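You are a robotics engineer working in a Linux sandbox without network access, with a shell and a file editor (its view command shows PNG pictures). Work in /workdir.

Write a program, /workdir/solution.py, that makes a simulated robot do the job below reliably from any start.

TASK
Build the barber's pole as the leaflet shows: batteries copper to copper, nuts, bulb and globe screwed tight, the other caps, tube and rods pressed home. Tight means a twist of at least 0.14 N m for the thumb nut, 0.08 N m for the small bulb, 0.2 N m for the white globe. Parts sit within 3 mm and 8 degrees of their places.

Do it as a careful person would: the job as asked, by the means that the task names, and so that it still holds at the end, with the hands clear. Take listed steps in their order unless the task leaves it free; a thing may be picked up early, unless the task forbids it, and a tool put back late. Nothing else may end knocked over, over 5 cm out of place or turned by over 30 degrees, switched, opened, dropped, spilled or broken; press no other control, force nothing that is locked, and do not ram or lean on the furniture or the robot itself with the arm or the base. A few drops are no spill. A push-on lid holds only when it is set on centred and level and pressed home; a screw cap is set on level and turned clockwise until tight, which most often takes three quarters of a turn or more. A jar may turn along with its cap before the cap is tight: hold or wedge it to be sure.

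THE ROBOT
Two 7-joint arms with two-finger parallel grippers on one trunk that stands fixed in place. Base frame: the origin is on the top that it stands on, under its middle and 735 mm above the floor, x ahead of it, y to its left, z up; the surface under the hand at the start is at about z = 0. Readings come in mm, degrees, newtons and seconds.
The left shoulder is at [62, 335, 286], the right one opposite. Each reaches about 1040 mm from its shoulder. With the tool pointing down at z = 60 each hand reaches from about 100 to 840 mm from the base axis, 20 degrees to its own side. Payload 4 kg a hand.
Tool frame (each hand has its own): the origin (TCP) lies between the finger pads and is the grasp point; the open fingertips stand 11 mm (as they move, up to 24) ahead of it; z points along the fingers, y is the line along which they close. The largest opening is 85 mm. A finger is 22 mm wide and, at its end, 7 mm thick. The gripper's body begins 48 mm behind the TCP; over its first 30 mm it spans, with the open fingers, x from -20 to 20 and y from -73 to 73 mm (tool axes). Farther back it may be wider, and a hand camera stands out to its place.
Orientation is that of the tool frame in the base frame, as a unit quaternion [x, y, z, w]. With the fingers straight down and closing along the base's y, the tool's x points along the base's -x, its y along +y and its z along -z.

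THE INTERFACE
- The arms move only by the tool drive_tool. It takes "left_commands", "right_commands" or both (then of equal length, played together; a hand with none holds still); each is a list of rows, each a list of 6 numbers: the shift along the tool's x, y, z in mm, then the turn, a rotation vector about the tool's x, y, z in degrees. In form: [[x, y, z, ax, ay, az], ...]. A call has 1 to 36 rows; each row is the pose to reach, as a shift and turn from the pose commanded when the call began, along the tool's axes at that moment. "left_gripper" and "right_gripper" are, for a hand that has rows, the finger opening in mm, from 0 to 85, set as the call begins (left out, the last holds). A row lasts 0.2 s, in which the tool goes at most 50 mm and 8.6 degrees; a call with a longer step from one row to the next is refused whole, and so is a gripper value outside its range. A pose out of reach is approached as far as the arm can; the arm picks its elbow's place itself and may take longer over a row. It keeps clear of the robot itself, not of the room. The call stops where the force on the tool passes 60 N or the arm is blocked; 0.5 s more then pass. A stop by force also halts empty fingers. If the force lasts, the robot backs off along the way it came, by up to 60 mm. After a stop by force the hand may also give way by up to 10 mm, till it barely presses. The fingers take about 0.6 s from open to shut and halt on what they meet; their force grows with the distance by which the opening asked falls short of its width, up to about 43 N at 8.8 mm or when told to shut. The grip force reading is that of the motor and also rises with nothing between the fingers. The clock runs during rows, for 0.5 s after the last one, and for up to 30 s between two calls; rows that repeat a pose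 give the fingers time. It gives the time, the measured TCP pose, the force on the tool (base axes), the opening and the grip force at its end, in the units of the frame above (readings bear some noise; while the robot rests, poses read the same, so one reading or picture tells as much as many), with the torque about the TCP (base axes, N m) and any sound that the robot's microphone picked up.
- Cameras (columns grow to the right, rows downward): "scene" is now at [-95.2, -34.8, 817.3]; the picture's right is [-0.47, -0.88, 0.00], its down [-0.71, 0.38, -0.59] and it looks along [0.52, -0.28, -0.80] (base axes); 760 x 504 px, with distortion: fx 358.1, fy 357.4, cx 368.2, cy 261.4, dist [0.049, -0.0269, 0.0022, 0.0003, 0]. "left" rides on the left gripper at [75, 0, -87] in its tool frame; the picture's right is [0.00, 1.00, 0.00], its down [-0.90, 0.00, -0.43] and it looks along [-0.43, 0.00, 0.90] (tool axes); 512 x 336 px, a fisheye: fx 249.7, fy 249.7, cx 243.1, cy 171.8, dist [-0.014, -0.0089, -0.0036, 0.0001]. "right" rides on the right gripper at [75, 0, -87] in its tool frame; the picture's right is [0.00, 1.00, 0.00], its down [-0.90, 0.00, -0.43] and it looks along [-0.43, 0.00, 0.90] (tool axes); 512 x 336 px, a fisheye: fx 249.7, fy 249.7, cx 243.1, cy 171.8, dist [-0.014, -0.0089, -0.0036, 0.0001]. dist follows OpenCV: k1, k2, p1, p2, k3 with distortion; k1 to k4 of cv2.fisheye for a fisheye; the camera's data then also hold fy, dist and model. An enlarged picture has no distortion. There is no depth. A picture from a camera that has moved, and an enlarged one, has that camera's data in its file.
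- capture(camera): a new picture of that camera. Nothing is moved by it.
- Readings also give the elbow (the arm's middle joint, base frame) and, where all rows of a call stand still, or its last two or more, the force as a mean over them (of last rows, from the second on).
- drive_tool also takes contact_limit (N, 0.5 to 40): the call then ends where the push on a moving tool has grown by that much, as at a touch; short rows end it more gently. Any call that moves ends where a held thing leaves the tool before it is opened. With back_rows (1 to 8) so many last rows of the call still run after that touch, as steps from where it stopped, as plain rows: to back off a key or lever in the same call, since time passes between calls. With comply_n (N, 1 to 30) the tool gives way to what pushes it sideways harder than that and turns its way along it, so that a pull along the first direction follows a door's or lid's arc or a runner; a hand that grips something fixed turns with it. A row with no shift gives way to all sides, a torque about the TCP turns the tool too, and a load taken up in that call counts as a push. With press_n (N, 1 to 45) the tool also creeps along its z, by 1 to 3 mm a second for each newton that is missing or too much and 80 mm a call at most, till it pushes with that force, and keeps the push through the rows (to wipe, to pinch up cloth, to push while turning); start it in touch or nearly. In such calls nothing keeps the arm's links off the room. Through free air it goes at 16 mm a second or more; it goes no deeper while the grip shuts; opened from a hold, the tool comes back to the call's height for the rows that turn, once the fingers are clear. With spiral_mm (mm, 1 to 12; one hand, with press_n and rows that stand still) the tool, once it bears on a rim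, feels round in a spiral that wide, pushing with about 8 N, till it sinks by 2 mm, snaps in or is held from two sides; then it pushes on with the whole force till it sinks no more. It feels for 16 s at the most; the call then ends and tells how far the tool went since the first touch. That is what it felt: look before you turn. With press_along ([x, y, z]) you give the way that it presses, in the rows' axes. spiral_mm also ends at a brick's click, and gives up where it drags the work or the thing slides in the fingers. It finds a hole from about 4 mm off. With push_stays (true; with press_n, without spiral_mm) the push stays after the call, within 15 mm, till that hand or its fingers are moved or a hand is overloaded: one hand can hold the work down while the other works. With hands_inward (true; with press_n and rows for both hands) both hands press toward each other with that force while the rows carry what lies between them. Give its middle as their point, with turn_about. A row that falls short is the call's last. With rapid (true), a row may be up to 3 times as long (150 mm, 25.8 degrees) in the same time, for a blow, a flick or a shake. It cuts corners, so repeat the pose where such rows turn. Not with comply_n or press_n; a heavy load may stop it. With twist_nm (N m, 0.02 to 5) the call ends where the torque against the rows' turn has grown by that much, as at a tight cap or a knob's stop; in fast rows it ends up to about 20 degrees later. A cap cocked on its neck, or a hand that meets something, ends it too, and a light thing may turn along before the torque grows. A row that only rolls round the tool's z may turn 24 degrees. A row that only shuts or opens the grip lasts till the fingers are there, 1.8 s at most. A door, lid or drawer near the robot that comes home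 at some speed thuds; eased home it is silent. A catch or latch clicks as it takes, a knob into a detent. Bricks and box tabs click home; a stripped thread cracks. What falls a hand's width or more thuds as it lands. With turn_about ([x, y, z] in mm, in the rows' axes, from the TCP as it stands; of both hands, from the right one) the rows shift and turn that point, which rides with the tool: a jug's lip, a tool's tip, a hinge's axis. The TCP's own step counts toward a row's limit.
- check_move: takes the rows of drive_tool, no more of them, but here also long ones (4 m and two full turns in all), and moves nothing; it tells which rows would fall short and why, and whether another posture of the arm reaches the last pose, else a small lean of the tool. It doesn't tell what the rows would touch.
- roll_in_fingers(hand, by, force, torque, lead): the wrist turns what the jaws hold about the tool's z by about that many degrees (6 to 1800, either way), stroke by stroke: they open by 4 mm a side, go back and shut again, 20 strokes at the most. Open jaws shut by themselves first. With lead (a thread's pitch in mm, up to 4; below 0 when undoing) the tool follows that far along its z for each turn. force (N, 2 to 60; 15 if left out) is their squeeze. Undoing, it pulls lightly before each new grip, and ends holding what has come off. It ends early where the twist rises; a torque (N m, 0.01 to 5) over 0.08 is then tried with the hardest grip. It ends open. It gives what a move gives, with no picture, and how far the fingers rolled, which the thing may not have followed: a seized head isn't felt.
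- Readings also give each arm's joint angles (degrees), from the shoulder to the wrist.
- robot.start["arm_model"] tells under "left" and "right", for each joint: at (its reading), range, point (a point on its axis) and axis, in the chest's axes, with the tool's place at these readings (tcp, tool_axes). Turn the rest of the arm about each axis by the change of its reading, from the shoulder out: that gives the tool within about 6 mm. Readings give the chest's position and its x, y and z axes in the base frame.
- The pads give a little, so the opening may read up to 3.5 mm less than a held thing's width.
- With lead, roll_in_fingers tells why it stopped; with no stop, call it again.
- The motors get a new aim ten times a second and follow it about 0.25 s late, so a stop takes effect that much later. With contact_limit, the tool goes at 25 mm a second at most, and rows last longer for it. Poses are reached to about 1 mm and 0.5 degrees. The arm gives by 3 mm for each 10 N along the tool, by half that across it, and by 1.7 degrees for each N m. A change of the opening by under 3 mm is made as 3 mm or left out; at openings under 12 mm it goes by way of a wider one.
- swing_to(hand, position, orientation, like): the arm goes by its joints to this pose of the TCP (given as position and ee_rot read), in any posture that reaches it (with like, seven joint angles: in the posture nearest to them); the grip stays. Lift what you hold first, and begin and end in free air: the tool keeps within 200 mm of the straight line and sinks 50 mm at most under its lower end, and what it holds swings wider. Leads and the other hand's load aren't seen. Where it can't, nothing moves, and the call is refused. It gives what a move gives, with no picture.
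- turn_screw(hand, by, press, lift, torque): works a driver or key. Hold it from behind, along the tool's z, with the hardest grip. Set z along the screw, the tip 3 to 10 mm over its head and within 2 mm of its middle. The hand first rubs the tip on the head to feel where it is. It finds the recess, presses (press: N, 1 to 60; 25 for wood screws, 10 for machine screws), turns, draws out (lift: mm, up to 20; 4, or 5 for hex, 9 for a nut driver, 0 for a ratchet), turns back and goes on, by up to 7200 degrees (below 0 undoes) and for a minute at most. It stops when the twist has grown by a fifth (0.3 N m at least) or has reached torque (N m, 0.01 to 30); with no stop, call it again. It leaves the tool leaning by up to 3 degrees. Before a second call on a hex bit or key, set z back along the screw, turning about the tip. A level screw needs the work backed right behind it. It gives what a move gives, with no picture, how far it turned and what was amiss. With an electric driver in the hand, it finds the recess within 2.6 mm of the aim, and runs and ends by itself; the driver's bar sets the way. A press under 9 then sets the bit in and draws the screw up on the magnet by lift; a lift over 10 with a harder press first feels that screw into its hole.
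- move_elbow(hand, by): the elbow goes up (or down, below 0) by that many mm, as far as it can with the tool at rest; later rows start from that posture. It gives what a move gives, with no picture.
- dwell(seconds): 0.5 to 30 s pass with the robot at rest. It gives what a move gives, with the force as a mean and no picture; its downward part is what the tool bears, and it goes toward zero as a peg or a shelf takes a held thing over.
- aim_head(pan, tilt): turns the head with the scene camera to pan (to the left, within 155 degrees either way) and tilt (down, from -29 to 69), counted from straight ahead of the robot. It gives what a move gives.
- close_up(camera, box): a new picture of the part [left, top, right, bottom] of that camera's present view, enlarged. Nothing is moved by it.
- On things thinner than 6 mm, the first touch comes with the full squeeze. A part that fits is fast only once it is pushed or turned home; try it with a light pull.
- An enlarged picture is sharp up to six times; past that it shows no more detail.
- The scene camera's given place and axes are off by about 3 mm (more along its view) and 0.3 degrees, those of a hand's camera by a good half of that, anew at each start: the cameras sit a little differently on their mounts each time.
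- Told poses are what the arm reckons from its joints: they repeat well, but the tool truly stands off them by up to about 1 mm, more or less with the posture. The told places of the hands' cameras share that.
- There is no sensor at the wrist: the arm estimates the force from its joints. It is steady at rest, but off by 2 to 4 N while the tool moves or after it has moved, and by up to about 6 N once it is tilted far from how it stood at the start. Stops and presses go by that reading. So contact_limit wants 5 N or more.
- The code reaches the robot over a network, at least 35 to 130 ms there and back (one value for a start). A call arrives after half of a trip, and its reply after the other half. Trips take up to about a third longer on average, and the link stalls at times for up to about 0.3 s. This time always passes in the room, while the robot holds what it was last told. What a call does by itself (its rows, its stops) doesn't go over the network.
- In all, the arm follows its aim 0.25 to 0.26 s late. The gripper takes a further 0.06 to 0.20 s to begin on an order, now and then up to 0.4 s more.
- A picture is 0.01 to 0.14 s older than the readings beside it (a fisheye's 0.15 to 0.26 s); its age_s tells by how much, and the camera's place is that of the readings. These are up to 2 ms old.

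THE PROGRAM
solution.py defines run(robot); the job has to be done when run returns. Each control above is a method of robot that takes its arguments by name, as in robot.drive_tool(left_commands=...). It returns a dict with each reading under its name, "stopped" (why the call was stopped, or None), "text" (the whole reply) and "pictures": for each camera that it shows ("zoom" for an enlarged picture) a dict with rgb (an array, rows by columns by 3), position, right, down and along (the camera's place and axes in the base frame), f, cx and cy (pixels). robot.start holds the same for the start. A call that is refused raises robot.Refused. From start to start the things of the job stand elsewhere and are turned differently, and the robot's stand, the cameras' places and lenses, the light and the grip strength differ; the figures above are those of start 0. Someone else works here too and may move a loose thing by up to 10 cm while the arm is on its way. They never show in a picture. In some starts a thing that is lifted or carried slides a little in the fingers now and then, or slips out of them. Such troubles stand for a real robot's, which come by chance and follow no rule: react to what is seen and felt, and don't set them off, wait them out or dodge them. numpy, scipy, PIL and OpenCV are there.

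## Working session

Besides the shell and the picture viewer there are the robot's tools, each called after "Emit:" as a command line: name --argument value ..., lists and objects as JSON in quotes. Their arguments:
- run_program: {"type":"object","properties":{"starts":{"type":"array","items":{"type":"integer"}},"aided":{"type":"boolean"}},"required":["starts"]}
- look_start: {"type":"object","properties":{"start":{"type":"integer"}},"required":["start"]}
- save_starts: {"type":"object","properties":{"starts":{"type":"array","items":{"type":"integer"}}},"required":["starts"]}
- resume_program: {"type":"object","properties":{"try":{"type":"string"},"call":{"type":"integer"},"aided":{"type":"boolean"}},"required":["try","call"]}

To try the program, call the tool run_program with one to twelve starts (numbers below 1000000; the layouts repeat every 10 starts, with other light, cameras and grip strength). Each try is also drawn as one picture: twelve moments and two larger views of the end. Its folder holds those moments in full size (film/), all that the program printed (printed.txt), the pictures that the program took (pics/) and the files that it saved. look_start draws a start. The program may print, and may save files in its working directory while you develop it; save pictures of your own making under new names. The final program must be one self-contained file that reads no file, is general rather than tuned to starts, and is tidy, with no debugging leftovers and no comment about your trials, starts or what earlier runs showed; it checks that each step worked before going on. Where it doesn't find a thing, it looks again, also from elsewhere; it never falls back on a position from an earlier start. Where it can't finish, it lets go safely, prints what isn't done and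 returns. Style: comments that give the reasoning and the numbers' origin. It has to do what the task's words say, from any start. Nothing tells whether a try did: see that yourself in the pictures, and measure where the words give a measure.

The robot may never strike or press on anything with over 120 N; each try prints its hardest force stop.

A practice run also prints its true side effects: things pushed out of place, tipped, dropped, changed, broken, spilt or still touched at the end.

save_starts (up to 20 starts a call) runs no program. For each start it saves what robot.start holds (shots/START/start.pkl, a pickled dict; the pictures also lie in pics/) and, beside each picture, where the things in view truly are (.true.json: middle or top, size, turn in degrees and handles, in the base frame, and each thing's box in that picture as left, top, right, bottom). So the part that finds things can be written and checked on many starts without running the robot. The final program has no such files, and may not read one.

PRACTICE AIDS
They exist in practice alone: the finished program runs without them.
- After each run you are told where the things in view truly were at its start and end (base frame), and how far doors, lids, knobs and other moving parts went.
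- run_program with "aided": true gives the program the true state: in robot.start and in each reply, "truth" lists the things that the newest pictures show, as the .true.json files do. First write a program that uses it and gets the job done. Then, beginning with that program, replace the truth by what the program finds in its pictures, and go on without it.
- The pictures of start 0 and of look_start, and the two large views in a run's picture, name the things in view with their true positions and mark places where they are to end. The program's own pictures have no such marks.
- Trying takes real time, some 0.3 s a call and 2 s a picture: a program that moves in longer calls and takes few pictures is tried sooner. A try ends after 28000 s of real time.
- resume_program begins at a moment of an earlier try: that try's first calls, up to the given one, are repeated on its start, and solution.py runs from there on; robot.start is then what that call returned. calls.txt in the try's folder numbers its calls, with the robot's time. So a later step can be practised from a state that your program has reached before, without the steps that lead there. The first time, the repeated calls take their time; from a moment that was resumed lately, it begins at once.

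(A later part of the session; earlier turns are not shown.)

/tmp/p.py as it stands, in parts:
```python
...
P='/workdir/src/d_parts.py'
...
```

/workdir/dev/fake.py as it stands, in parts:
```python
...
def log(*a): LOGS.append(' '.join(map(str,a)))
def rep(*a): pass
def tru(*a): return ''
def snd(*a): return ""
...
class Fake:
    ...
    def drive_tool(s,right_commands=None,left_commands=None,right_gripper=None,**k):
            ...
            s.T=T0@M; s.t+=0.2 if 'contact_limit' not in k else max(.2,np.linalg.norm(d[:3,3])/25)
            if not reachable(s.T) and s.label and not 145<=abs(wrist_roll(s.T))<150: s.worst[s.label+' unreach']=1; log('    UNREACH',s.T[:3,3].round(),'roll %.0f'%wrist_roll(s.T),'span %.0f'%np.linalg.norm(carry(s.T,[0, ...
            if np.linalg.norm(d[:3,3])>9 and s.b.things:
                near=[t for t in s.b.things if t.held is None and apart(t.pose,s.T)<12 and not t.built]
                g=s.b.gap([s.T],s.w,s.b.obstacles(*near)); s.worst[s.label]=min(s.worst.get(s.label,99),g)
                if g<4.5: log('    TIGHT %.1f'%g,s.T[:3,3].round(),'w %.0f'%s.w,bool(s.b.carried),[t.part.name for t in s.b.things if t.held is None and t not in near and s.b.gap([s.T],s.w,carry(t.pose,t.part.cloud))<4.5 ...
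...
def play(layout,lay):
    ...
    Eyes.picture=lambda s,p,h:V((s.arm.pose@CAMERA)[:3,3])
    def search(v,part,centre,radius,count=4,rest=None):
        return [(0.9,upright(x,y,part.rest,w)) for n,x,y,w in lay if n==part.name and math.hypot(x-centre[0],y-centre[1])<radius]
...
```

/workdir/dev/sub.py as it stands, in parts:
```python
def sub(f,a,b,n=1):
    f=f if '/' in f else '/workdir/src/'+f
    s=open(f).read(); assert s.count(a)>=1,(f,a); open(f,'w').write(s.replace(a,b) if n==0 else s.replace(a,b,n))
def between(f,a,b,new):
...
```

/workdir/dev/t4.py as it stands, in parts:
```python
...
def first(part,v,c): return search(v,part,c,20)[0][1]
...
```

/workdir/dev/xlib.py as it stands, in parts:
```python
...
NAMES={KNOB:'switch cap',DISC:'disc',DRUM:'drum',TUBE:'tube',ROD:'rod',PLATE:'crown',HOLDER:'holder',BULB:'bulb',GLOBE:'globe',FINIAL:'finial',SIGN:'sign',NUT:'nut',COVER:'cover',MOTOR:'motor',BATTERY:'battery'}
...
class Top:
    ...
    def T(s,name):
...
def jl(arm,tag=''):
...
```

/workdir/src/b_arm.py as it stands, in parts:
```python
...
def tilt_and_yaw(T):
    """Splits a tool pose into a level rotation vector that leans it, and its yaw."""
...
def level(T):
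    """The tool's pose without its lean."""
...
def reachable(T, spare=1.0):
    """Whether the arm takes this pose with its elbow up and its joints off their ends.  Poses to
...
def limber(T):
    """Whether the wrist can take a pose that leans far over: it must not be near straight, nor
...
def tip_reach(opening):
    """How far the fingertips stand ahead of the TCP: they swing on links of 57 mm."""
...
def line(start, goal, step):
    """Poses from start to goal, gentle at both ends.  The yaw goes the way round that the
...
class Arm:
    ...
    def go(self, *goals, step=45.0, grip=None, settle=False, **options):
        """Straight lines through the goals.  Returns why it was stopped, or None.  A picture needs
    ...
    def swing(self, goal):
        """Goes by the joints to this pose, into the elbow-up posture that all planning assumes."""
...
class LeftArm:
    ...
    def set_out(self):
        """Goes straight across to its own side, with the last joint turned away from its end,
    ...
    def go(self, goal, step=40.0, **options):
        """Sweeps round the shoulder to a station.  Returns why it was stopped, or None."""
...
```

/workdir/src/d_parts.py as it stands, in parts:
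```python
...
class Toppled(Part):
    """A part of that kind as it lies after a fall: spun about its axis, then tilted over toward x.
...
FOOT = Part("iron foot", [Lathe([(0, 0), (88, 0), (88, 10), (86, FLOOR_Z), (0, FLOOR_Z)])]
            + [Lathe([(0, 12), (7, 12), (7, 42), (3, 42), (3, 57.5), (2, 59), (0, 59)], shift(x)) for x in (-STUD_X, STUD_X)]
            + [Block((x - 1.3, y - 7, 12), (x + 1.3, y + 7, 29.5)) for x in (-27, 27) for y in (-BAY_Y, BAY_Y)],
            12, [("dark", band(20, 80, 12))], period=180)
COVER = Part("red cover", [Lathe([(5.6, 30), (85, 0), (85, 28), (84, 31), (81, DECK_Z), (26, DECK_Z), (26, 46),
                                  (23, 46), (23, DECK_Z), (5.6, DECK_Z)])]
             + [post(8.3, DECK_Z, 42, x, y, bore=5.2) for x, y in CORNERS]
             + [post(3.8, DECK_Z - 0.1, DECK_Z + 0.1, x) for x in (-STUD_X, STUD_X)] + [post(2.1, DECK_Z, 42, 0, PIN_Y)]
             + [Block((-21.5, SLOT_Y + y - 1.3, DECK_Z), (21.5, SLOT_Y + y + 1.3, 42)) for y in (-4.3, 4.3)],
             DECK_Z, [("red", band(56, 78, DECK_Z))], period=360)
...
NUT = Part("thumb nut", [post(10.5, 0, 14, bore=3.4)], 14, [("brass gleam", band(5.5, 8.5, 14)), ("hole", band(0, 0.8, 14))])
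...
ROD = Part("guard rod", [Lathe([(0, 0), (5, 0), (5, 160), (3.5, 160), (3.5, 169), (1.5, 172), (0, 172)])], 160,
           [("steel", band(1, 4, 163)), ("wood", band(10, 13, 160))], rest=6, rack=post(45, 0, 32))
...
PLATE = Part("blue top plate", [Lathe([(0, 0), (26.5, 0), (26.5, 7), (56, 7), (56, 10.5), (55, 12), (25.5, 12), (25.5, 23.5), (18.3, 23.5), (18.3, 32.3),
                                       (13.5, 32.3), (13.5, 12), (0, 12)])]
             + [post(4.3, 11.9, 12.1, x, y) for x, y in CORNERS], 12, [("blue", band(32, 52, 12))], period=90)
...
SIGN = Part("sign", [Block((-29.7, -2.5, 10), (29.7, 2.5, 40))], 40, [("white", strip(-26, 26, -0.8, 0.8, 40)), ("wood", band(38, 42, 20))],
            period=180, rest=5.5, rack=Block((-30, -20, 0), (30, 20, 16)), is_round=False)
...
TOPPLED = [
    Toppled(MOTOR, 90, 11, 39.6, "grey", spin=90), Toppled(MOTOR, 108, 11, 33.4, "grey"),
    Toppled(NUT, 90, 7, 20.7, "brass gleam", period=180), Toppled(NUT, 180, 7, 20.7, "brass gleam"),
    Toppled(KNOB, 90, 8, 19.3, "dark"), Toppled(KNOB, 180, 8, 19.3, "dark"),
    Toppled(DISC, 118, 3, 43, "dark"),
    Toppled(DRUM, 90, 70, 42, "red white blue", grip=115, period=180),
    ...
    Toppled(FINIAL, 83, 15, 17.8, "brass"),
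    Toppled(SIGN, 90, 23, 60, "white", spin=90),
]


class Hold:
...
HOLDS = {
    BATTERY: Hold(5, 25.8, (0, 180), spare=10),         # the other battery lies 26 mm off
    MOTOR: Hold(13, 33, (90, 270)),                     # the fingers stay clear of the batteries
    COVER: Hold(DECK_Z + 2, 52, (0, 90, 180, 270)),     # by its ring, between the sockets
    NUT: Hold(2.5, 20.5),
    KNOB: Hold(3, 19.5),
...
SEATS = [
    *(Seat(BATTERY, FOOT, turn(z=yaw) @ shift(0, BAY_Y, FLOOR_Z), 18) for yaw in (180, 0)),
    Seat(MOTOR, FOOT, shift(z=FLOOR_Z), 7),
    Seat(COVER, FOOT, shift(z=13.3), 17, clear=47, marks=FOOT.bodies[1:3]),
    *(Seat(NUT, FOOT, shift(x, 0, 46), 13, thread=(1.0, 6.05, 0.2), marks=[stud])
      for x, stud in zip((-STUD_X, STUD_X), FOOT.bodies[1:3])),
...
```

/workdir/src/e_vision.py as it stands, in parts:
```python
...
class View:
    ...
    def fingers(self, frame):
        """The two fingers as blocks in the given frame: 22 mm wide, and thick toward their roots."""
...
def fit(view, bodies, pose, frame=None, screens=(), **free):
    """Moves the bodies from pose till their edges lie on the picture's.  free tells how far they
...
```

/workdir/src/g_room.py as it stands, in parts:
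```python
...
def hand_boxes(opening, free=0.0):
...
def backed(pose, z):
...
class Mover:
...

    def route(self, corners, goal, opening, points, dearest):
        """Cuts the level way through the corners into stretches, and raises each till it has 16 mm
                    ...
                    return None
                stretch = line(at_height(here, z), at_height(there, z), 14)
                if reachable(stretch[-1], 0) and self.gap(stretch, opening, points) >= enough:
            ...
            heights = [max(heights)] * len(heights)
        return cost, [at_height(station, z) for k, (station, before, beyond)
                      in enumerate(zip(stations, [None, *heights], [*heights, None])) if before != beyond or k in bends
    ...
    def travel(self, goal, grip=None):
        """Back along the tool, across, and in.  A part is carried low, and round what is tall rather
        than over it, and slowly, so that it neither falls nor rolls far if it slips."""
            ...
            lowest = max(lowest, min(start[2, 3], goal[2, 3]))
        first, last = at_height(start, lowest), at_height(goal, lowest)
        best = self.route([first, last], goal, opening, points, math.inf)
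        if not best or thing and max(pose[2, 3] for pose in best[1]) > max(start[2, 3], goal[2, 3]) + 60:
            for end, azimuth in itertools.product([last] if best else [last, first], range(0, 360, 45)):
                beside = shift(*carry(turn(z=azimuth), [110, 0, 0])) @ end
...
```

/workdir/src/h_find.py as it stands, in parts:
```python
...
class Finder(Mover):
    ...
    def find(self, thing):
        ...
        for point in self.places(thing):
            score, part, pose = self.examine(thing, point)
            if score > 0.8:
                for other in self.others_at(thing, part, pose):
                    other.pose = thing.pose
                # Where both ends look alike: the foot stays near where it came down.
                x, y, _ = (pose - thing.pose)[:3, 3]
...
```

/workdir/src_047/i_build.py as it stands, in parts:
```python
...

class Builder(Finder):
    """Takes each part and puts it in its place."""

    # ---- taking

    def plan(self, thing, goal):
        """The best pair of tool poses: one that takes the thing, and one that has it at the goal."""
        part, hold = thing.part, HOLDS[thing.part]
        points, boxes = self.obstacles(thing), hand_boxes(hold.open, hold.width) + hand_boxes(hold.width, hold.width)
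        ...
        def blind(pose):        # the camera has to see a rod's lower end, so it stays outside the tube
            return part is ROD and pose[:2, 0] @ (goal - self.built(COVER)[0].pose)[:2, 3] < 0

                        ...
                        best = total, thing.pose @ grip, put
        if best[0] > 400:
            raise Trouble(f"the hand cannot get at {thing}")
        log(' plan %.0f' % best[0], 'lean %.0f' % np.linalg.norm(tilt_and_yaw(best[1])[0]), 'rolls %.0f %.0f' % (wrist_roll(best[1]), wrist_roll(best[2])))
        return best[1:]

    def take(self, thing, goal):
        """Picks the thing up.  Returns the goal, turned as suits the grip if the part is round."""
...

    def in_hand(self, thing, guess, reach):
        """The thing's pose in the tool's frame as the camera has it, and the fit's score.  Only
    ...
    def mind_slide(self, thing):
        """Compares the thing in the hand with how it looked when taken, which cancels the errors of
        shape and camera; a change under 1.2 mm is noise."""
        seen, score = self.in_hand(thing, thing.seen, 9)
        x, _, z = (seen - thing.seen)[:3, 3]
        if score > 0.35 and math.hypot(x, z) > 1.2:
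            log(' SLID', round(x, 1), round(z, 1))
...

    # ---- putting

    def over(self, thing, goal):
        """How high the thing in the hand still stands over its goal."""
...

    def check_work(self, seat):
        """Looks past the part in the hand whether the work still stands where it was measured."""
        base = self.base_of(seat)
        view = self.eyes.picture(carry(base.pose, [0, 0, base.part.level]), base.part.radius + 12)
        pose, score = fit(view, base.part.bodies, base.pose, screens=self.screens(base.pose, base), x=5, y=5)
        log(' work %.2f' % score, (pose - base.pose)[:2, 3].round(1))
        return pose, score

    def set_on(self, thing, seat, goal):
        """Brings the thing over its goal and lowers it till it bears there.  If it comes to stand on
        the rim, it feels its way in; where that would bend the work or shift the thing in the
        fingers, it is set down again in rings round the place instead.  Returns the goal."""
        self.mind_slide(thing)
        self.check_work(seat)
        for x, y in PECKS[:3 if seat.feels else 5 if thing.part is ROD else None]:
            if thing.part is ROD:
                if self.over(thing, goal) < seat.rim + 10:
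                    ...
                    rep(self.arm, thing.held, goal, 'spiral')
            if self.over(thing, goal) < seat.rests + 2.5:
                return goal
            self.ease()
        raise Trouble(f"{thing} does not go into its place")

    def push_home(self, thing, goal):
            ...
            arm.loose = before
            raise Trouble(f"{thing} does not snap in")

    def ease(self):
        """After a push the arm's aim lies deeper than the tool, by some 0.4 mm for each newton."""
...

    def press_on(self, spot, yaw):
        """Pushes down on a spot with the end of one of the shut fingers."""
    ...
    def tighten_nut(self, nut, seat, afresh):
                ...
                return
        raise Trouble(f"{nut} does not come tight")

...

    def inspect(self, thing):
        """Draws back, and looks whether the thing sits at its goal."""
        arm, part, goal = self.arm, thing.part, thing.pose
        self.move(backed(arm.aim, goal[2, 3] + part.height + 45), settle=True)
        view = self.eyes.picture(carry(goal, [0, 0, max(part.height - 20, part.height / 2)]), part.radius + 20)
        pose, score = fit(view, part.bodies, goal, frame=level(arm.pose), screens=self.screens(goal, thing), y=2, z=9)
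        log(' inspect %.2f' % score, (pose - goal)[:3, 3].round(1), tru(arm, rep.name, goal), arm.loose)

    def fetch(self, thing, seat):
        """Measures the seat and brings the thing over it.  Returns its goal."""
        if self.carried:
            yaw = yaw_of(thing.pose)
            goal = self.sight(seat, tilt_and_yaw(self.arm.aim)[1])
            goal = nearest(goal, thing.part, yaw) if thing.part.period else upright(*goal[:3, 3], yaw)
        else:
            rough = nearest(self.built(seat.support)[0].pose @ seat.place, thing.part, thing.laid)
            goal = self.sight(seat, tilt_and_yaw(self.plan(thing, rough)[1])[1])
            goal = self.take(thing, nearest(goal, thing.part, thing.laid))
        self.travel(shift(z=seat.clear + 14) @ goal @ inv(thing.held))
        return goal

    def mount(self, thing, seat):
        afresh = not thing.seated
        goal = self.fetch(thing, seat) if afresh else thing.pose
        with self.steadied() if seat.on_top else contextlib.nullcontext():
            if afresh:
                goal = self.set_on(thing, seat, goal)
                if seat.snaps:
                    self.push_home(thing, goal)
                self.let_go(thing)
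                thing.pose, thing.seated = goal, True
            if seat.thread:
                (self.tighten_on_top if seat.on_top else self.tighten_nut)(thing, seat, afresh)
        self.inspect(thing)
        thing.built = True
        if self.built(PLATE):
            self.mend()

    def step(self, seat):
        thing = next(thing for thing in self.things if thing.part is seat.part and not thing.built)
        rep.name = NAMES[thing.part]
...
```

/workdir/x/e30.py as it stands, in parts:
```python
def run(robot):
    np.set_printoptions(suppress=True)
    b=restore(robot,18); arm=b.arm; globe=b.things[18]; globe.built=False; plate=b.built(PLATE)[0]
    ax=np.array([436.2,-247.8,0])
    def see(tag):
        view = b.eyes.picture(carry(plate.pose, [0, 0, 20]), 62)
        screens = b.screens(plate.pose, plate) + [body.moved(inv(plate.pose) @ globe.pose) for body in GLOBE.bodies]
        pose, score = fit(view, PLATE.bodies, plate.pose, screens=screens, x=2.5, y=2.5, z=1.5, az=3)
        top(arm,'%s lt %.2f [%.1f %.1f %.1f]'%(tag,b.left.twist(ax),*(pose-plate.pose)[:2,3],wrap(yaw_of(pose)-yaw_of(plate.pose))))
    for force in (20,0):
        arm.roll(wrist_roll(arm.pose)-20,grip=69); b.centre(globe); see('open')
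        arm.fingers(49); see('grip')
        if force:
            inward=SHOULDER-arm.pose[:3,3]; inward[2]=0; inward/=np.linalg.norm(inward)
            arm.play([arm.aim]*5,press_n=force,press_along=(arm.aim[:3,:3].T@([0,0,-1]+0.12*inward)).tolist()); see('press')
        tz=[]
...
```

```bash
cd /workdir/dev; cat > /tmp/ed3.py <<'E'
from sub import *
import os
s=open('/workdir/src/i_build.py').read()
i=s.index('    # ---- taking'); j=s.index('    # ---- putting')
taking=s[i:j].replace('    # ---- taking\n\n','')
s=s[:i]+s[j:].replace('    # ---- putting\n\n','')
s=s.replace('class Builder(Finder):\n    """Takes each part and puts it in its place."""','class Builder(Handler):\n    """Puts each part in its place."""')
open('/workdir/src/j_build.py','w').write(s); os.remove('/workdir/src/i_build.py')
open('/workdir/src/i_take.py','w').write('''

# ----------------------------------------------------------------------------- handling things

class Handler(Finder):
    """Takes parts up, and sets them on their feet again if they have fallen."""

'''+taking.rstrip()+'\n')
f='i_take.py'
sub(f,'''one that has it at the goal."""''','''one that has it at the goal.
        Nothing, if the hand has no room."""''')
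sub(f,'''        if best[0] > 400:
            raise Trouble(f"the hand cannot get at {thing}")
''','''        if best[0] > 400:
            return None
''')
sub(f,"return part is ROD and pose[:2, 0]","return part is ROD and goal[2, 3] > 20 and pose[:2, 0]")
between(f,'    def take(self','    def in_hand(self','''    def planned(self, thing, goal):
        poses = self.plan(thing, goal)
        if not poses:
            raise Trouble(f"the hand cannot get at {thing}")
        return poses

    def close_on(self, thing, grasp):
        """Goes down round the thing and shuts the fingers."""
        arm, hold = self.arm, HOLDS[thing.part]
        if self.move(grasp, step=8, contact_limit=8) and arm.pose[2, 3] > grasp[2, 3] + 2.5:
            raise Trouble(f"the fingers met something on their way down to {thing}")
        if abs(arm.fingers(hold.shut) - hold.width) > 3.5:
            log('NOHOLD', arm.opening, arm.now['right_gripper_force'], snd(arm))
            raise Trouble(f"the fingers did not get hold of {thing}")
        thing.held = inv(arm.pose) @ thing.pose

    def take(self, thing, goal):
        """Picks the thing up.  Returns the goal, turned as suits the grip if the part is round."""
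        arm, part, hold = self.arm, thing.part, HOLDS[thing.part]
        grasp, put = self.planned(thing, goal)
        self.travel(backed(grasp, grasp[2, 3] + part.height - hold.tips + 18), grip=hold.open)
        view = self.eyes.picture(carry(thing.pose, [0, 0, part.level]), min(part.radius + 16, 70))
        pose, score = fit(view, part.bodies, thing.pose, frame=level(arm.pose), y=2, z=4)
        log(' still there %.2f' % score, (pose - thing.pose)[:3, 3].round(1))
        if score < 0.3 and not thing.astray:
            raise Trouble(f"{thing} is no longer where it was")
        self.close_on(thing, grasp)
        # The fingers bring the part's axis into the plane midway between them.
        held = thing.held
        x, y, z = carry(held, [0, 0, hold.tips + 8])
        thing.held = shift(x, 0, z) @ turn(x=math.degrees(math.atan(held[1, 2] / held[2, 2]))) @ shift(-x, -y, -z) @ held
        goal = put @ inv(grasp) @ thing.pose
        thing.seen = self.in_hand(thing, thing.held, 4)[0]
        self.move(shift(z=14 + part.rack[:, 2].max(initial=0) * (thing.pose[2, 3] > 2)) @ arm.aim, step=15)
        return goal

''')
sub(f,'math.hypot(x, z) > 1.2:','math.hypot(x, z) > 2:')
sub(f,'under 1.2 mm is noise','under 2 mm is noise')
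s=open('/workdir/src/j_build.py').read()
i=s.index('    def ease(self'); j=s.index('    def press_on(self')
ease=s[i:j]; open('/workdir/src/j_build.py','w').write(s[:i]+s[j:])
open('/workdir/src/'+f,'a').write('\n'+ease+'''    def set_down(self, thing, height):
        """Lowers the thing in the hand onto the table from about this height, and draws back."""
        self.move(shift(z=-height - 2) @ self.arm.aim, step=2, contact_limit=5)
        self.let_go(thing)
        self.move(self.arm.aim @ shift(z=-50), step=20)

    def turning(self, thing, pose):
        """How the hand turns a toppled thing at this pose back by up to 90 degrees: its poses over
        the thing, at it, and on the way.  Nothing, if it has no room.  It sets out leaning by 54
        degrees with the camera on top and ends at 36 the other way, which keeps its body off the table."""
        part, hold = thing.part, HOLDS[thing.part]
        angle, reach = min(part.tilt, 90), tip_reach(hold.width)
        tips = [[x, 0, reach] for x in (-11, 11)]

        def leaning(lean, points, over):
            tool = pose @ shift(*part.grip) @ turn(y=lean) @ DOWN @ shift(z=6 - reach)
            return shift(z=max(over - carry(tool, points)[:, 2].min(), 0)) @ tool

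        grasp = leaning(0.6 * angle, tips, 1)
        held = inv(grasp) @ pose
        over = [shift(z=part.height + 15) @ leaning(lean, tips, 1) for lean in (0, 0.6 * angle)]
        way = [leaning(0.6 * angle - a, np.vstack([tips, carry(held, part.cloud)]), 8) for a in np.linspace(0, angle, 14)]
        poses = line(*over, 45)[3::2] + [grasp] + way[::3] + [way[-1] @ shift(z=-50)]
        if not all(limber(T) if T[2, 2] > -0.95 else reachable(T) for T in poses + over):
            return None
        points = self.obstacles(thing)
        if (clearance(poses, hand_boxes(hold.open, hold.width), points) < 8 or forearm_gap(grasp, points) < 20
                or clearance([T @ held for T in way[::3]], [part.box], points) < 8):
            return None
        return over, grasp, way

    def turn_over(self, thing, over, grasp, way):
        part = thing.part
        self.travel(over[0], grip=HOLDS[part].open)
        self.move(over[1])
        jl(self.arm, 'leaning')
        self.close_on(thing, grasp)
        if self.after(self.arm.play(way + way[-1:])):
            raise Trouble(f"the hand was stopped while it turned {thing}")
        jl(self.arm, 'turned')
        self.set_down(thing, 8)
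        thing.part = thing.kind if part.tilt < 180 else next(other for other in TOPPLED if other.kind is thing.kind)
        thing.pose = upright(*thing.pose[:2, 3], 0, yaw_of(grasp @ DOWN)) @ shift(x=part.grip[0])
        self.travel(level(shift(z=max(thing.part.height + 60 - self.arm.aim[2, 3], 0)) @ self.arm.aim))

    def clearings(self, thing):
        """Poses on the table that leave room all round the thing, the nearest first."""
        points = self.obstacles(thing)
        for spot in sorted(self.spots, key=lambda spot: np.linalg.norm(spot - thing.pose[:3, 3])):
            if np.linalg.norm(points[:, :2] - spot[:2], axis=1).min() > thing.part.box[1][1] + 35:
                for yaw in range(0, 360, 20):
                    pose = upright(*spot, yaw)
                    if clearance([pose], [thing.part.box], points) > 30:
                        yield pose

    def set_aside(self, thing, then=lambda pose: True):
        """Puts the thing in a clearing that suits what is to be done with it then."""
        for pose in self.clearings(thing):
            if self.carried:
                goal = pose if reachable(pose @ inv(thing.held)) else None
            else:
                goal = self.take(thing, pose) if then(pose) and self.plan(thing, pose) else None
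            if goal is not None:
                log(' aside to', goal[:2, 3].round(), round(yaw_of(goal)))
                self.travel(shift(z=14) @ goal @ inv(thing.held))
                self.set_down(thing, 14)
                thing.pose, thing.astray = goal, True
                return
        raise Trouble(f"there is no room on the table for {thing}")

    def set_up(self, thing, goal):
        """Finds a thing that has gone astray, and sees to it that it stands where it can be taken to the goal."""
        for _ in range(7):
            self.find(thing)
            if thing.flipped and thing.part is thing.kind:
                thing.part, thing.flipped = UPSIDE_DOWN[thing.kind], False
            # The height was seen to a millimetre or two.  What is off a floor by more is propped on something.
            floor = min(self.guesses(thing, thing.pose[:3, 3], 0), key=lambda guess: abs(guess[1] - thing.pose[2, 3]))[1]
            flat = abs(thing.pose[2, 3] - floor) < 3 and thing.pose[2, 2] > 0.997
            if flat:
                thing.pose = upright(*thing.pose[:2, 3], floor, yaw_of(thing.pose))
            if thing.part is thing.kind:
                if flat and self.plan(thing, nearest(goal, thing.part, yaw_of(thing.pose))):
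                    thing.astray = False
                    return
                self.set_aside(thing, lambda pose: abs(wrap(yaw_of(pose) - yaw_of(goal))) <= 10)
                continue
            thing.fallen = True
            yaws = range(0, 360, 20) if thing.part.round else [0]
            ways = (self.turning(thing, thing.pose @ turn(z=yaw)) for yaw in yaws if flat and not floor)
            way = next(filter(None, ways), None)
            if way:
                self.turn_over(thing, *way)
            else:
                self.set_aside(thing, lambda pose: self.turning(thing, pose))
        raise Trouble(f"{thing} does not stay on its feet")
''')
sub('d_parts.py','''    Toppled(SIGN, 90, 23, 60, "white", spin=90),
]
''','''    Toppled(SIGN, 90, 23, 60, "white", spin=90),
]
UPSIDE_DOWN = {part.kind: part for part in TOPPLED if part.tilt == 180}
''')
sub('h_find.py','''            score, part, pose = self.examine(thing, point)
''','''            try:
                score, part, pose = self.examine(thing, point)
            except Trouble:         # out of the camera's reach
                continue
''')
f='j_build.py'
between(f,'    def check_work(self','    def set_on(self','''    def check_work(self, seat):
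        """Looks past the part in the hand whether the work still stands where it was measured."""
        base = self.base_of(seat)
        view = self.eyes.picture(carry(base.pose, [0, 0, base.part.level]), base.part.radius + 12)
        pose, score = fit(view, base.part.bodies, base.pose, screens=self.screens(base.pose, base), x=5, y=5)
        log(' work %.2f' % score, (pose - base.pose)[:2, 3].round(1))
        if score < 0.25 or apart(pose, base.pose) > 3:
            raise Trouble("the work has been moved")

''')
sub(f,'''        self.mind_slide(thing)
        self.check_work(seat)
''','''        self.mind_slide(thing)
        if thing.part is not COVER:     # the cover hides it all
            self.check_work(seat)
''')
sub(f,'''            if self.over(thing, goal) < seat.rests + 2.5:
''','''            if thing.part is NUT and thing.fallen and self.over(thing, goal) < seat.rests - 2.2:
                raise Misfit(f"{thing} slides over the thread")
            if self.over(thing, goal) < seat.rests + 2.5:
''')
sub(f,'raise Trouble(f"{thing} does not go into its place")','raise Misfit(f"{thing} does not go into its place")')
sub(f,'raise Trouble(f"{thing} does not snap in")','raise Misfit(f"{thing} does not snap in")')
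sub(f,'raise Trouble(f"{nut} does not come tight")','raise Misfit(f"{nut} does not come tight")')
sub(f,'''class Builder(Handler):''','''class Misfit(Trouble):
    """The part does not fit as it should."""


class Builder(Handler):''')
between(f,'    def inspect(self',None,'''    def inspect(self, thing):
        """Draws back, and looks whether the thing sits at its goal."""
        arm, part, goal = self.arm, thing.part, thing.pose
        self.move(backed(arm.aim, goal[2, 3] + part.height + 45), settle=True)
        view = self.eyes.picture(carry(goal, [0, 0, max(part.height - 20, part.height / 2)]), part.radius + 20)
        pose, score = fit(view, part.bodies, goal, frame=level(arm.pose), screens=self.screens(goal, thing), y=2, z=9)
        log(' inspect %.2f' % score, (pose - goal)[:3, 3].round(1), tru(arm, rep.name, goal), arm.loose)
        if score < 0.3 or pose[2, 3] > goal[2, 3] + 3.5:
            thing.seated = False
            raise Trouble(f"{thing} does not sit in its place")

    def fetch(self, thing, seat):
        """Measures the seat and brings the thing over it.  Returns its goal."""
        if self.carried:
            yaw = yaw_of(thing.pose)
            goal = self.sight(seat, tilt_and_yaw(self.arm.aim)[1])
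            goal = nearest(goal, thing.part, yaw) if thing.part.period else upright(*goal[:3, 3], yaw)
        else:
            goal = self.built(seat.support)[0].pose @ seat.place
            if thing.astray:
                self.set_up(thing, goal)
            goal = nearest(goal, thing.part, yaw_of(thing.pose))
            grasp, put = self.planned(thing, goal)
            goal = nearest(self.sight(seat, tilt_and_yaw(put)[1]), thing.part, yaw_of(goal))
            self.locate(thing, tilt_and_yaw(grasp)[1])
            goal = self.take(thing, goal)
        thing.homes[1:] = [shift(z=seat.rests) @ goal]
        self.travel(shift(z=seat.clear + 14) @ goal @ inv(thing.held))
        return goal

    def mount(self, thing, seat):
        afresh = not thing.seated
        goal = self.fetch(thing, seat) if afresh else thing.pose
        with self.steadied() if seat.on_top else contextlib.nullcontext():
            if afresh:
                goal = self.set_on(thing, seat, goal)
                if seat.snaps:
                    self.push_home(thing, goal)
                self.let_go(thing)
                thing.pose, thing.seated = goal, True
            if seat.thread:
                (self.tighten_on_top if seat.on_top else self.tighten_nut)(thing, seat, afresh)
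        self.inspect(thing)
        thing.built = True
        if self.built(PLATE):
            self.mend()

    def regroup(self, thing, seat, trouble):
        """Gets the hand clear after a trouble.  A part that has fallen and then does not fit is
        taken to be upside down."""
        flip = isinstance(trouble, Misfit) and thing.fallen and thing.kind in UPSIDE_DOWN
        self.ease()
        if not self.carried:
            self.arm.fingers(max(HOLDS[thing.part].open + 6, self.arm.opening))
            thing.seated = thing.seated and not flip
            thing.astray = not thing.seated
        self.after(self.arm.go(shift(z=seat.rim + 8 if self.carried else 40) @ self.arm.aim, step=20))
        thing.flipped = thing.flipped or flip
        if self.carried and (thing.flipped or thing.astray):
            self.set_aside(thing)

    def step(self, seat):
        """One step of the leaflet.  A slip is no fault of the way it was tried, and counts for less."""
        thing = next(thing for thing in self.things if thing.kind is seat.part and not thing.built)
        rep.name = NAMES[thing.kind]
        patience, last = 10, None
        while patience > 0 and not thing.built:
            log('==', SEATS.index(seat), thing, '#%d t%.0f' % (self.arm.robot.n, self.arm.now['clock']))
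            try:
                if last:
                    self.regroup(thing, seat, last)
                self.mount(thing, seat)
            except Trouble as trouble:
                log('TROUBLE', trouble, thing.pose[:3, 3].round(), tru(self.arm, rep.name, thing.pose))
                print(f"{trouble}.")
                patience, last = patience - (1 if isinstance(trouble, Lost) else 3), trouble
        if not thing.built:
            raise Trouble(f"{thing} could not be put in its place")

    def get_ready(self):
        arm = self.arm
        self.left.set_out()
        arm.go(backed(arm.aim, 400))
        arm.swing(self.survey_pose(*self.SURVEY[0]))
        self.take_stock()
        foot, cover = (next(thing for thing in self.things if thing.part is part) for part in (FOOT, COVER))
        foot.pose, foot.built = nearest(foot.pose, FOOT, yaw_of(cover.pose)), True      # the foot is the same both ways round
        self.map_table(foot)
        self.calibrate(foot)

    def withdraw(self):
        """Sets down what the hand still holds, and takes the hand away."""
        with contextlib.suppress(Trouble):
            self.ease()
            if self.carried:
                self.set_aside(self.carried)
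        with contextlib.suppress(Trouble):
            self.arm.fingers(max(self.arm.opening, 40))
            self.travel(self.survey_pose(*self.SURVEY[1]))
''')
open('/workdir/src/z_run.py','w').write('''

def run(robot):
    builder, todo = Builder(robot), list(SEATS)
    try:
        builder.get_ready()
        while todo:
            builder.step(todo[0])
            todo.pop(0)
    except Trouble as trouble:
        print(f"Given up: {trouble}.  Not in place: {', '.join(seat.part.name for seat in todo)}.")
    else:
        print("A rod or the tube may not be pressed home." if builder.arm.loose else "The pole is built.")
    builder.withdraw()
''')
E
PYTHONPATH=. python /tmp/ed3.py; sed -i 's/def search(v,part,centre,radius,count=4,rest=None):/def search(v,part,centre,radius,rest,count=4):/' fake.py; time python fake.py 0 1 2 3 4 | cut -c1-420
```

```text
0 cpu 19 sim 1171 calls 449 {'3': 6, '4': 6, '5': 6, '9': 0, '10': 0, '11': 0, '12': 0, '13': 0, '15': 6, '16': 6, '17': 0, '18': 5, '19': 0, 'mend': 5, 'mend unreach': 1}
    rolls -140 140 | rolls -140 140 | plan 42 lean 8 rolls -21 -14 | plan 44 lean 8 rolls -21 -14 | plan 74 lean 0 rolls 45 141 | plan 72 lean 0 rolls 55 141 | steady [-71. 343. 208. -43.] [-74. 319. 208. -43.] | steady [-71. 343. 208. -43.] [-74. 319. 208. -43.] | steady [-71. 343. 208. -43.] [-74. 319. 208. -43.] | steady [-71. 343. 208. -43.] [-74. 319. 208. -43.] | plan 113 lean 32 rolls -16 31 | plan 113 lean 32
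1 cpu 22 sim 1165 calls 447 {'3': 6, '4': 6, '5': 6, '6': 6, '9': 0, '9 unreach': 1, '10': 0, '11': 0, '11 unreach': 1, '12': 0, '13': 0, '13 unreach': 1, '15': 6, '16': 6, '17': 0, '18': 5, '19': 0, 'mend': 5, 'mend unreach': 1}
    rolls -140 140 | rolls -140 140 | plan 32 lean 8 rolls 63 62 | plan 32 lean 8 rolls 63 62 | plan 90 lean 24 rolls 19 15 | plan 93 lean 24 rolls -0 0 | plan 55 lean 0 rolls -105 -144 | plan 52 lean 0 rolls -115 -144 | steady [-76. 354. 208. -40.] [-79. 332. 208. -40.] | steady [-76. 354. 208. -40.] [-79. 332. 208. -40.] | steady [-76. 354. 208. -40.] [-79. 332. 208. -40.] | steady [-76. 354. 208. -40.] [-79. 332. 
2 cpu 21 sim 1184 calls 451 {'3': 6, '4': 6, '5': 6, '7': 5, '9': 0, '10': 0, '10 unreach': 1, '11': 0, '11 unreach': 1, '12': 0, '13': 0, '16': 7, '17': 0, '19': 0, 'mend': 5, 'mend unreach': 1}
    rolls -140 140 | rolls -140 140 | plan 55 lean 16 rolls 34 34 | plan 55 lean 16 rolls 34 34 | plan 49 lean 8 rolls 49 -87 | plan 49 lean 8 rolls 49 -87 | plan 41 lean 8 rolls -17 -16 | plan 42 lean 8 rolls -17 -16 | steady [-75. 305. 208. -40.] [-78. 283. 208. -40.] | steady [-75. 305. 208. -40.] [-78. 283. 208. -40.] | steady [-75. 305. 208. -40.] [-78. 283. 208. -40.] | steady [-75. 305. 208. -40.] [-78. 283. 2
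3 cpu 19 sim 1164 calls 446 {'3': 6, '4': 6, '5': 6, '9': 0, '10': 0, '11': 0, '12': 0, '13': 0, '15': 6, '16': 7, '17': 0, '18': 5, '19': 0, 'mend': 5, 'mend unreach': 1}
    rolls -140 140 | rolls -140 140 | plan 41 lean 8 rolls 62 57 | plan 43 lean 8 rolls 62 57 | steady [-77. 297. 208. -41.] [-80. 275. 208. -41.] | steady [-77. 297. 208. -41.] [-80. 275. 208. -41.] | steady [-77. 297. 208. -41.] [-80. 275. 208. -41.] | steady [-77. 297. 208. -41.] [-80. 275. 208. -41.] | plan 111 lean 32 rolls 2 23 | plan 111 lean 32 rolls 2 23
4 cpu 22 sim 1172 calls 447 {'3': 6, '4': 6, '5': 6, '9': 0, '10': 0, '11': 0, '12': 0, '13': 0, '15': 6, '16': 7, '17': 0, '18': 5, '19': 0, 'mend': 5, 'mend unreach': 1}
    rolls -140 140 | rolls -140 140 | plan 40 lean 8 rolls -34 -36 | plan 43 lean 8 rolls -61 -55 | plan 55 lean 0 rolls 69 136 | plan 52 lean 0 rolls 69 136 | steady [-78. 301. 208. -39.] [-82. 281. 208. -39.] | steady [-78. 301. 208. -39.] [-82. 281. 208. -39.] | steady [-78. 301. 208. -39.] [-82. 281. 208. -39.] | steady [-78. 301. 208. -39.] [-82. 281. 208. -39.] | plan 113 lean 32 rolls -11 28 | plan 112 lean 32
real	1m44.124s
user	1m43.647s
sys	0m0.072s
```

```bash
cd /workdir/dev; grep -v 'close look\|in hand\|still there\|sight\|marks\| work \|inspect\|steer\|centre\|plan\|stock' /tmp/fake1.log | awk '/^==/{p=1} p' | cut -c1-110 | awk '{printf "%s;", $0} /^==/{print ""}' | sed 's/  */ /g' | cut -c1-520 | head -24
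```

```text
== 0 the battery #23 t59;
 travel 252 [252, 133] 133; travel 133 [133, 133] 134; travel 134 [134, 74] 74; travel 52 [57, 57, 81, 81, 89, 89, 97, 97, 105, 105, 81, 81, 73, 73] 73;== 1 the battery #36 t92;
 travel 82 [122, 122] 133; travel 133 [133, 133] 134; travel 134 [134, 74] 74; travel 52 [57, 57, 81, 81, 89, 89, 97, 97, 89, 89, 81, 81, 73, 73] 73;== 2 the motor #49 t125;
 travel 82 [90, 90] 122; travel 122 [122, 122] 126; travel 126 [126, 89] 89; travel 50 [48, 48, 64, 64, 80, 80, 96, 96, 88, 88] 69;== 3 the red cover #60 t150;
 travel 104 [104, 104] 133; travel 133 [133, 133] 205; travel 205 [205, 85] 85; travel 69 [67, 67, 83, 83, 131, 131] 130;== 4 the thumb nut #71 t174;
 travel 104 [104, 104] 162; travel 162 [162, 112] 112; travel 112 [112, 69] 56; travel 41 [39, 39, 87, 87, 103, 103] 100; rolls -140 140;== 5 the thumb nut #101 t297;
 travel 105 [105, 105] 162; travel 162 [162, 112] 112; travel 112 [112, 71] 56; travel 41 [39, 39, 47, 47, 87, 87, 103, 103] 100; rolls -140 140;== 6 the switch cap #131 t419;
 travel 105 [184] 159; travel 158 [191, 191] 112; travel 112 [112, 71] 58; travel 41 [71, 71, 79, 79, 87, 87, 103, 103] 97;== 7 the drive disc #144 t447;
 travel 107 [107, 107] 163; travel 163 [163, 113] 113; travel 113 [113, 74] 74; travel 54 [52, 52, 131, 131, 116, 116] 114;== 8 the striped drum #156 t473;
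 travel 126 [126, 126] 164; travel 164 [180, 180] 249; travel 249 [249, 180] 180; travel 144 [142, 142, 198, 198, 221, 221, 236, 236] 225;== 9 the clear tube #167 t497;
 travel 240 [240, 238] 238; travel 238 [238, 238] 253; travel 253 [253, 248] 200; travel 164 [162, 162, 186, 186, 226, 226, 361, 361] 360; TIGHT 4.4 [ 384. -246. 275.] w 59 True ['striped drum']; TIGHT 0.0 [ 393. -246. 294.] w 59 True ['striped drum']; TIGHT 0.0 [ 401. -245. 313.] w 59 True ['striped drum']; TIGHT 0.0 [ 410. -245. 332.] w 59 True ['striped drum']; UNREACH [ 432. -246. 361.] roll 1 span 619; UNREACH [ 442. -247. 361.] roll 0 span 627; UNREACH [ 442. -247. 360.] roll 0 span 626; UNREACH [ 442. -247. 
 travel 251 [251, 248] 248; travel 248 [248, 248] 259; travel 259 [259, 221] 221; TIGHT 0.0 [147. -20. 184.] w 10 True []; travel 204 [218, 218, 354, 354, 234, 234] 228; TIGHT 3.8 [ 385. -254. 234.] w 10 True ['clear tube']; TIGHT 2.4 [ 386. -253. 219.] w 10 True ['clear tube']; TIGHT 1.1 [ 387. -253. 218.] w 19 False ['clear tube'];== 11 the guard rod #196 t571;
 travel 263 [263, 261] 261; travel 261 [261, 259] 259; travel 259 [259, 221] 221; TIGHT 0.0 [121. 10. 184.] w 10 True []; travel 204 [210, 210, 218, 218, 354, 354, 234, 234, 234, 226, 226] 228; UNREACH [ 191. -102. 354.] roll -81 span 462;== 12 the guard rod #213 t611;
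 travel 263 [263, 261] 261; travel 261 [261, 259] 259; travel 259 [259, 221] 221; TIGHT 0.0 [203. -77. 184.] w 10 True []; travel 204 [210, 210, 210, 234, 234, 249, 249, 226, 226] 228;== 13 the guard rod #229 t645;
 travel 263 [263, 261] 261; travel 261 [261, 259] 259; UNREACH [ 216. -154. 260.] roll 20 span 370; UNREACH [ 177. -132. 259.] roll 3 span 367; UNREACH [ 138. -110. 259.] roll -13 span 370; travel 259 [259, 221] 221; TIGHT 0.0 [174. -42. 184.] w 10 True []; travel 204 [210, 210, 226, 226, 234, 234, 226, 226] 228;== 14 the blue top plate #245 t678;
 travel 263 [263, 263] 314; travel 314 [314, 265] 156; travel 155 [155, 71] 71; travel 49 [47, 47, 111, 111, 276, 276] 267;== 15 the lamp holder #257 t705;
 travel 276 [276, 276] 335; travel 335 [335, 272] 133; travel 132 [132, 75] 75; travel 61 [59, 59, 213, 213, 273, 273, 288, 288, 303, 303] 293; steady [-76. 354. 208. -40.] [-79. 332. 208. -40.];== 16 the bulb #278 t759;
 travel 288 [288, 288] 347; travel 347 [347, 259] 135; travel 135 [135, 89] 89; travel 73 [79, 79, 194, 194, 254, 254, 284, 284, 314, 314] 302; steady [-76. 354. 208. -40.] [-79. 332. 208. -40.];== 17 the white globe #325 t876;
 travel 320 [320, 320] 335; travel 335 [335, 258] 149; travel 149 [149, 106] 106; travel 52 [82, 82, 90, 90, 204, 204, 264, 264, 324, 324, 339, 339] 330; steady [-76. 354. 208. -40.] [-79. 332. 208. -40.]; TIGHT 0.0 [ 434. -247. 280.] w 69 False ['bulb'];== 18 the brass finial #366 t977;
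 travel 337 [337, 337] 395; travel 395 [395, 254] 115; travel 115 [115, 70] 70; travel 46 [52, 52, 68, 68, 258, 258, 318, 318, 348, 348] 338; steady [-76. 354. 208. -40.] [-79. 332. 208. -40.];== 19 the sign #387 t1032;
 travel 356 [356, 354] 354; travel 354 [362, 362] 163; travel 163 [163, 85] 85; travel 72 [68, 68, 92, 92, 108, 108, 123, 123, 108, 108] 112; TIGHT 0.3 [ 486. -185. 97.] w 69 False ['sign']; travel 131 [255, 255] 254; UNREACH [ 531. -132. 209.] roll 30 span 688; UNREACH [ 543. -117. 240.] roll 30 span 714; UNREACH [ 550. -109. 255.] roll 29 span 727; UNREACH [ 541. -116. 255.] roll 33 span 710; travel 267 [348, 348] 254; travel 267 [333, 333] 254; travel 267 [318, 318] 254; travel 267 [295, 295] 247; travel 260 [35
```

```bash
cd /workdir/dev; cat > /tmp/ed.py <<'E'
from sub import *
f='g_room.py'
sub(f,'''    def route(self, corners''','''    def raised(self, pose, z):
        """The pose at another height.  An empty hand goes there along its fingers, a part straight up."""
        return shift(z=z - pose[2, 3]) @ pose if self.carried else at_height(pose, z)

    def route(self, corners''')
sub(f,'line(at_height(here, z), at_height(there, z), 14)','line(self.raised(here, z), self.raised(there, z), 14)')
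sub(f,'return cost, [at_height(station, z)','return cost, [self.raised(station, z)')
sub(f,'first, last = at_height(start, lowest), at_height(goal, lowest)','first, last = self.raised(start, lowest), self.raised(goal, lowest)')
sub(f,'max(start[2, 3], goal[2, 3]) + 60:','max(start[2, 3], goal[2, 3]) + 40:')
sub(f,'itertools.product([last] if best else [last, first], range(0, 360, 45))','itertools.product((last, first), range(0, 360, 45))')
sub(f,'"""Back along the tool, across, and in.  A part','"""Up, across, and in.  A part')
sub('j_build.py','''        thing = next(thing for thing in self.things if thing.kind is seat.part and not thing.built)
''','''        thing = min((thing for thing in self.things if thing.kind is seat.part and not thing.built),
                    key=lambda thing: apart(thing.pose, self.built(FOOT)[0].pose))
''')
sub('./fake.py',"g=s.b.gap([s.T],s.w,s.b.obstacles(*near)); s.worst","P=s.b.obstacles(*near); P=P[P[:,2]>33] if s.b.carried and s.b.carried.part is ROD else P; g=s.b.gap([s.T],s.w,P); s.worst")
sub('./fake.py',"if not reachable(s.T) and s.label","if not reachable(s.T,0) and s.label")
E
PYTHONPATH=. python /tmp/ed.py; (python fake.py 0 1 2 3 4 > /tmp/f1 &  python fake.py 5 6 7 8 9 > /tmp/f2; wait); cat /tmp/f1 /tmp/f2 | grep -v '^   '; for l in 1 5 8; do grep -A12 '== 9\|== 1[0-3]' /tmp/fake$l.log | grep 'travel [12][06]\|TIGHT\|UNRE' | tr -s ' ' | tr '\n' ';' | cut -c1-700; echo; done
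```

```text
0 cpu 19 sim 1159 calls 447 {'3': 6, '4': 6, '5': 6, '9': 0, '10': 4, '11': 8, '12': 6, '13': 6, '16': 6, '17': 0, '18': 5, '19': 0, 'mend': 5, 'mend unreach': 1}
1 cpu 20 sim 1162 calls 447 {'3': 6, '4': 6, '5': 6, '6': 6, '9': 0, '10': 1, '11': 6, '12': 6, '13': 6, '15': 6, '16': 6, '17': 0, '19': 0, 'mend': 5, 'mend unreach': 1}
2 cpu 21 sim 1171 calls 449 {'3': 6, '4': 6, '5': 6, '6': 6, '9': 0, '10': 6, '11': 6, '12': 6, '13': 6, '15': 6, '16': 6, '17': 0, '18': 5, '19': 0, 'mend': 5, 'mend unreach': 1}
3 cpu 21 sim 1159 calls 446 {'3': 6, '4': 6, '5': 6, '9': 0, '10': 4, '11': 6, '12': 6, '13': 6, '15': 6, '16': 6, '17': 0, '18': 5, '19': 0, 'mend': 5, 'mend unreach': 1}
4 cpu 22 sim 1174 calls 448 {'3': 6, '4': 6, '5': 5, '9': 0, '10': 1, '11': 6, '12': 6, '13': 6, '15': 6, '16': 6, '17': 0, '18': 5, '19': 0, 'mend': 5, 'mend unreach': 1}
5 cpu 20 sim 1161 calls 447 {'0': 6, '1': 0, '3': 6, '4': 6, '5': 6, '9': 0, '10': 6, '11': 6, '12': 6, '13': 6, '16': 7, '17': 0, '18': 5, '19': 0, 'mend': 5, 'mend unreach': 1}
6 cpu 19 sim 1177 calls 449 {'3': 6, '4': 5, '5': 6, '7': 5, '9': 0, '10': 4, '11': 6, '12': 6, '13': 8, '15': 6, '16': 6, '17': 0, '18': 5, '19': 0, 'mend': 5, 'mend unreach': 1}
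7 cpu 19 sim 1170 calls 455 {'0': 6, '3': 6, '4': 6, '5': 5, '7': 5, '9': 0, '10': 8, '11': 6, '12': 8, '13': 6, '15': 6, '16': 6, '17': 0, '18': 5, '19': 0, 'mend': 5, 'mend unreach': 1}
8 cpu 22 sim 1168 calls 447 {'3': 6, '4': 5, '5': 5, '6': 6, '7': 5, '9': 0, '10': 7, '13': 8, '15': 6, '16': 6, '17': 0, '18': 5, '19': 0, 'mend': 5, 'mend unreach': 1}
9 cpu 23 sim 1170 calls 449 {'3': 6, '4': 6, '5': 6, '6': 6, '7': 5, '9': 0, '10': 6, '11': 6, '13': 6, '15': 6, '16': 7, '17': 0, '19': 0, 'mend': 5, 'mend unreach': 1}
 travel 164 [162, 162, 186, 186, 210, 210, 226, 226, 361, 361, 376, 376, 361, 361] 360; travel 204 [210, 210, 226, 226, 234, 234] 228; travel 263 [263, 261] 261; travel 261 [261, 259] 259; travel 204 [210, 210, 210, 226, 226, 234, 234, 226, 226] 228; travel 263 [263, 261] 261; travel 261 [261, 259] 259; travel 204 [210, 210, 210, 234, 234, 249, 249, 226, 226] 228; travel 263 [263, 261] 261; travel 261 [261, 259] 259; travel 204 [210, 210, 226, 226, 234, 234, 226, 226] 228;

 travel 162 [160, 160, 208, 208, 239, 239, 359, 359, 374, 374, 359, 359] 358; travel 204 [210, 210, 226, 226] 228; travel 263 [263, 261] 261; travel 261 [261, 259] 259; travel 204 [210, 210, 210, 249, 249, 226, 226] 228; travel 263 [263, 261] 261; travel 261 [261, 259] 259; travel 204 [210, 210, 218, 218, 234, 234, 249, 249] 228; travel 263 [263, 261] 261; travel 261 [261, 259] 259; travel 204 [210, 210, 234, 234, 249, 249, 226, 226] 228;

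 travel 161 [191, 191, 223, 223, 358, 358] 357; travel 204 [210, 210, 218, 218, 226, 226] 228; travel 263 [263, 260] 260; travel 260 [260, 259] 259; travel 204 [210, 210, 218, 218, 249, 249, 234, 234] 228; travel 263 [263, 261] 261; travel 261 [261, 259] 259; travel 204 [210, 210, 218, 218, 234, 234, 249, 249, 234, 234] 228; travel 263 [263, 261] 261; travel 261 [261, 259] 259; travel 204 [210, 210, 226, 226, 234, 234, 226, 226] 228;
```

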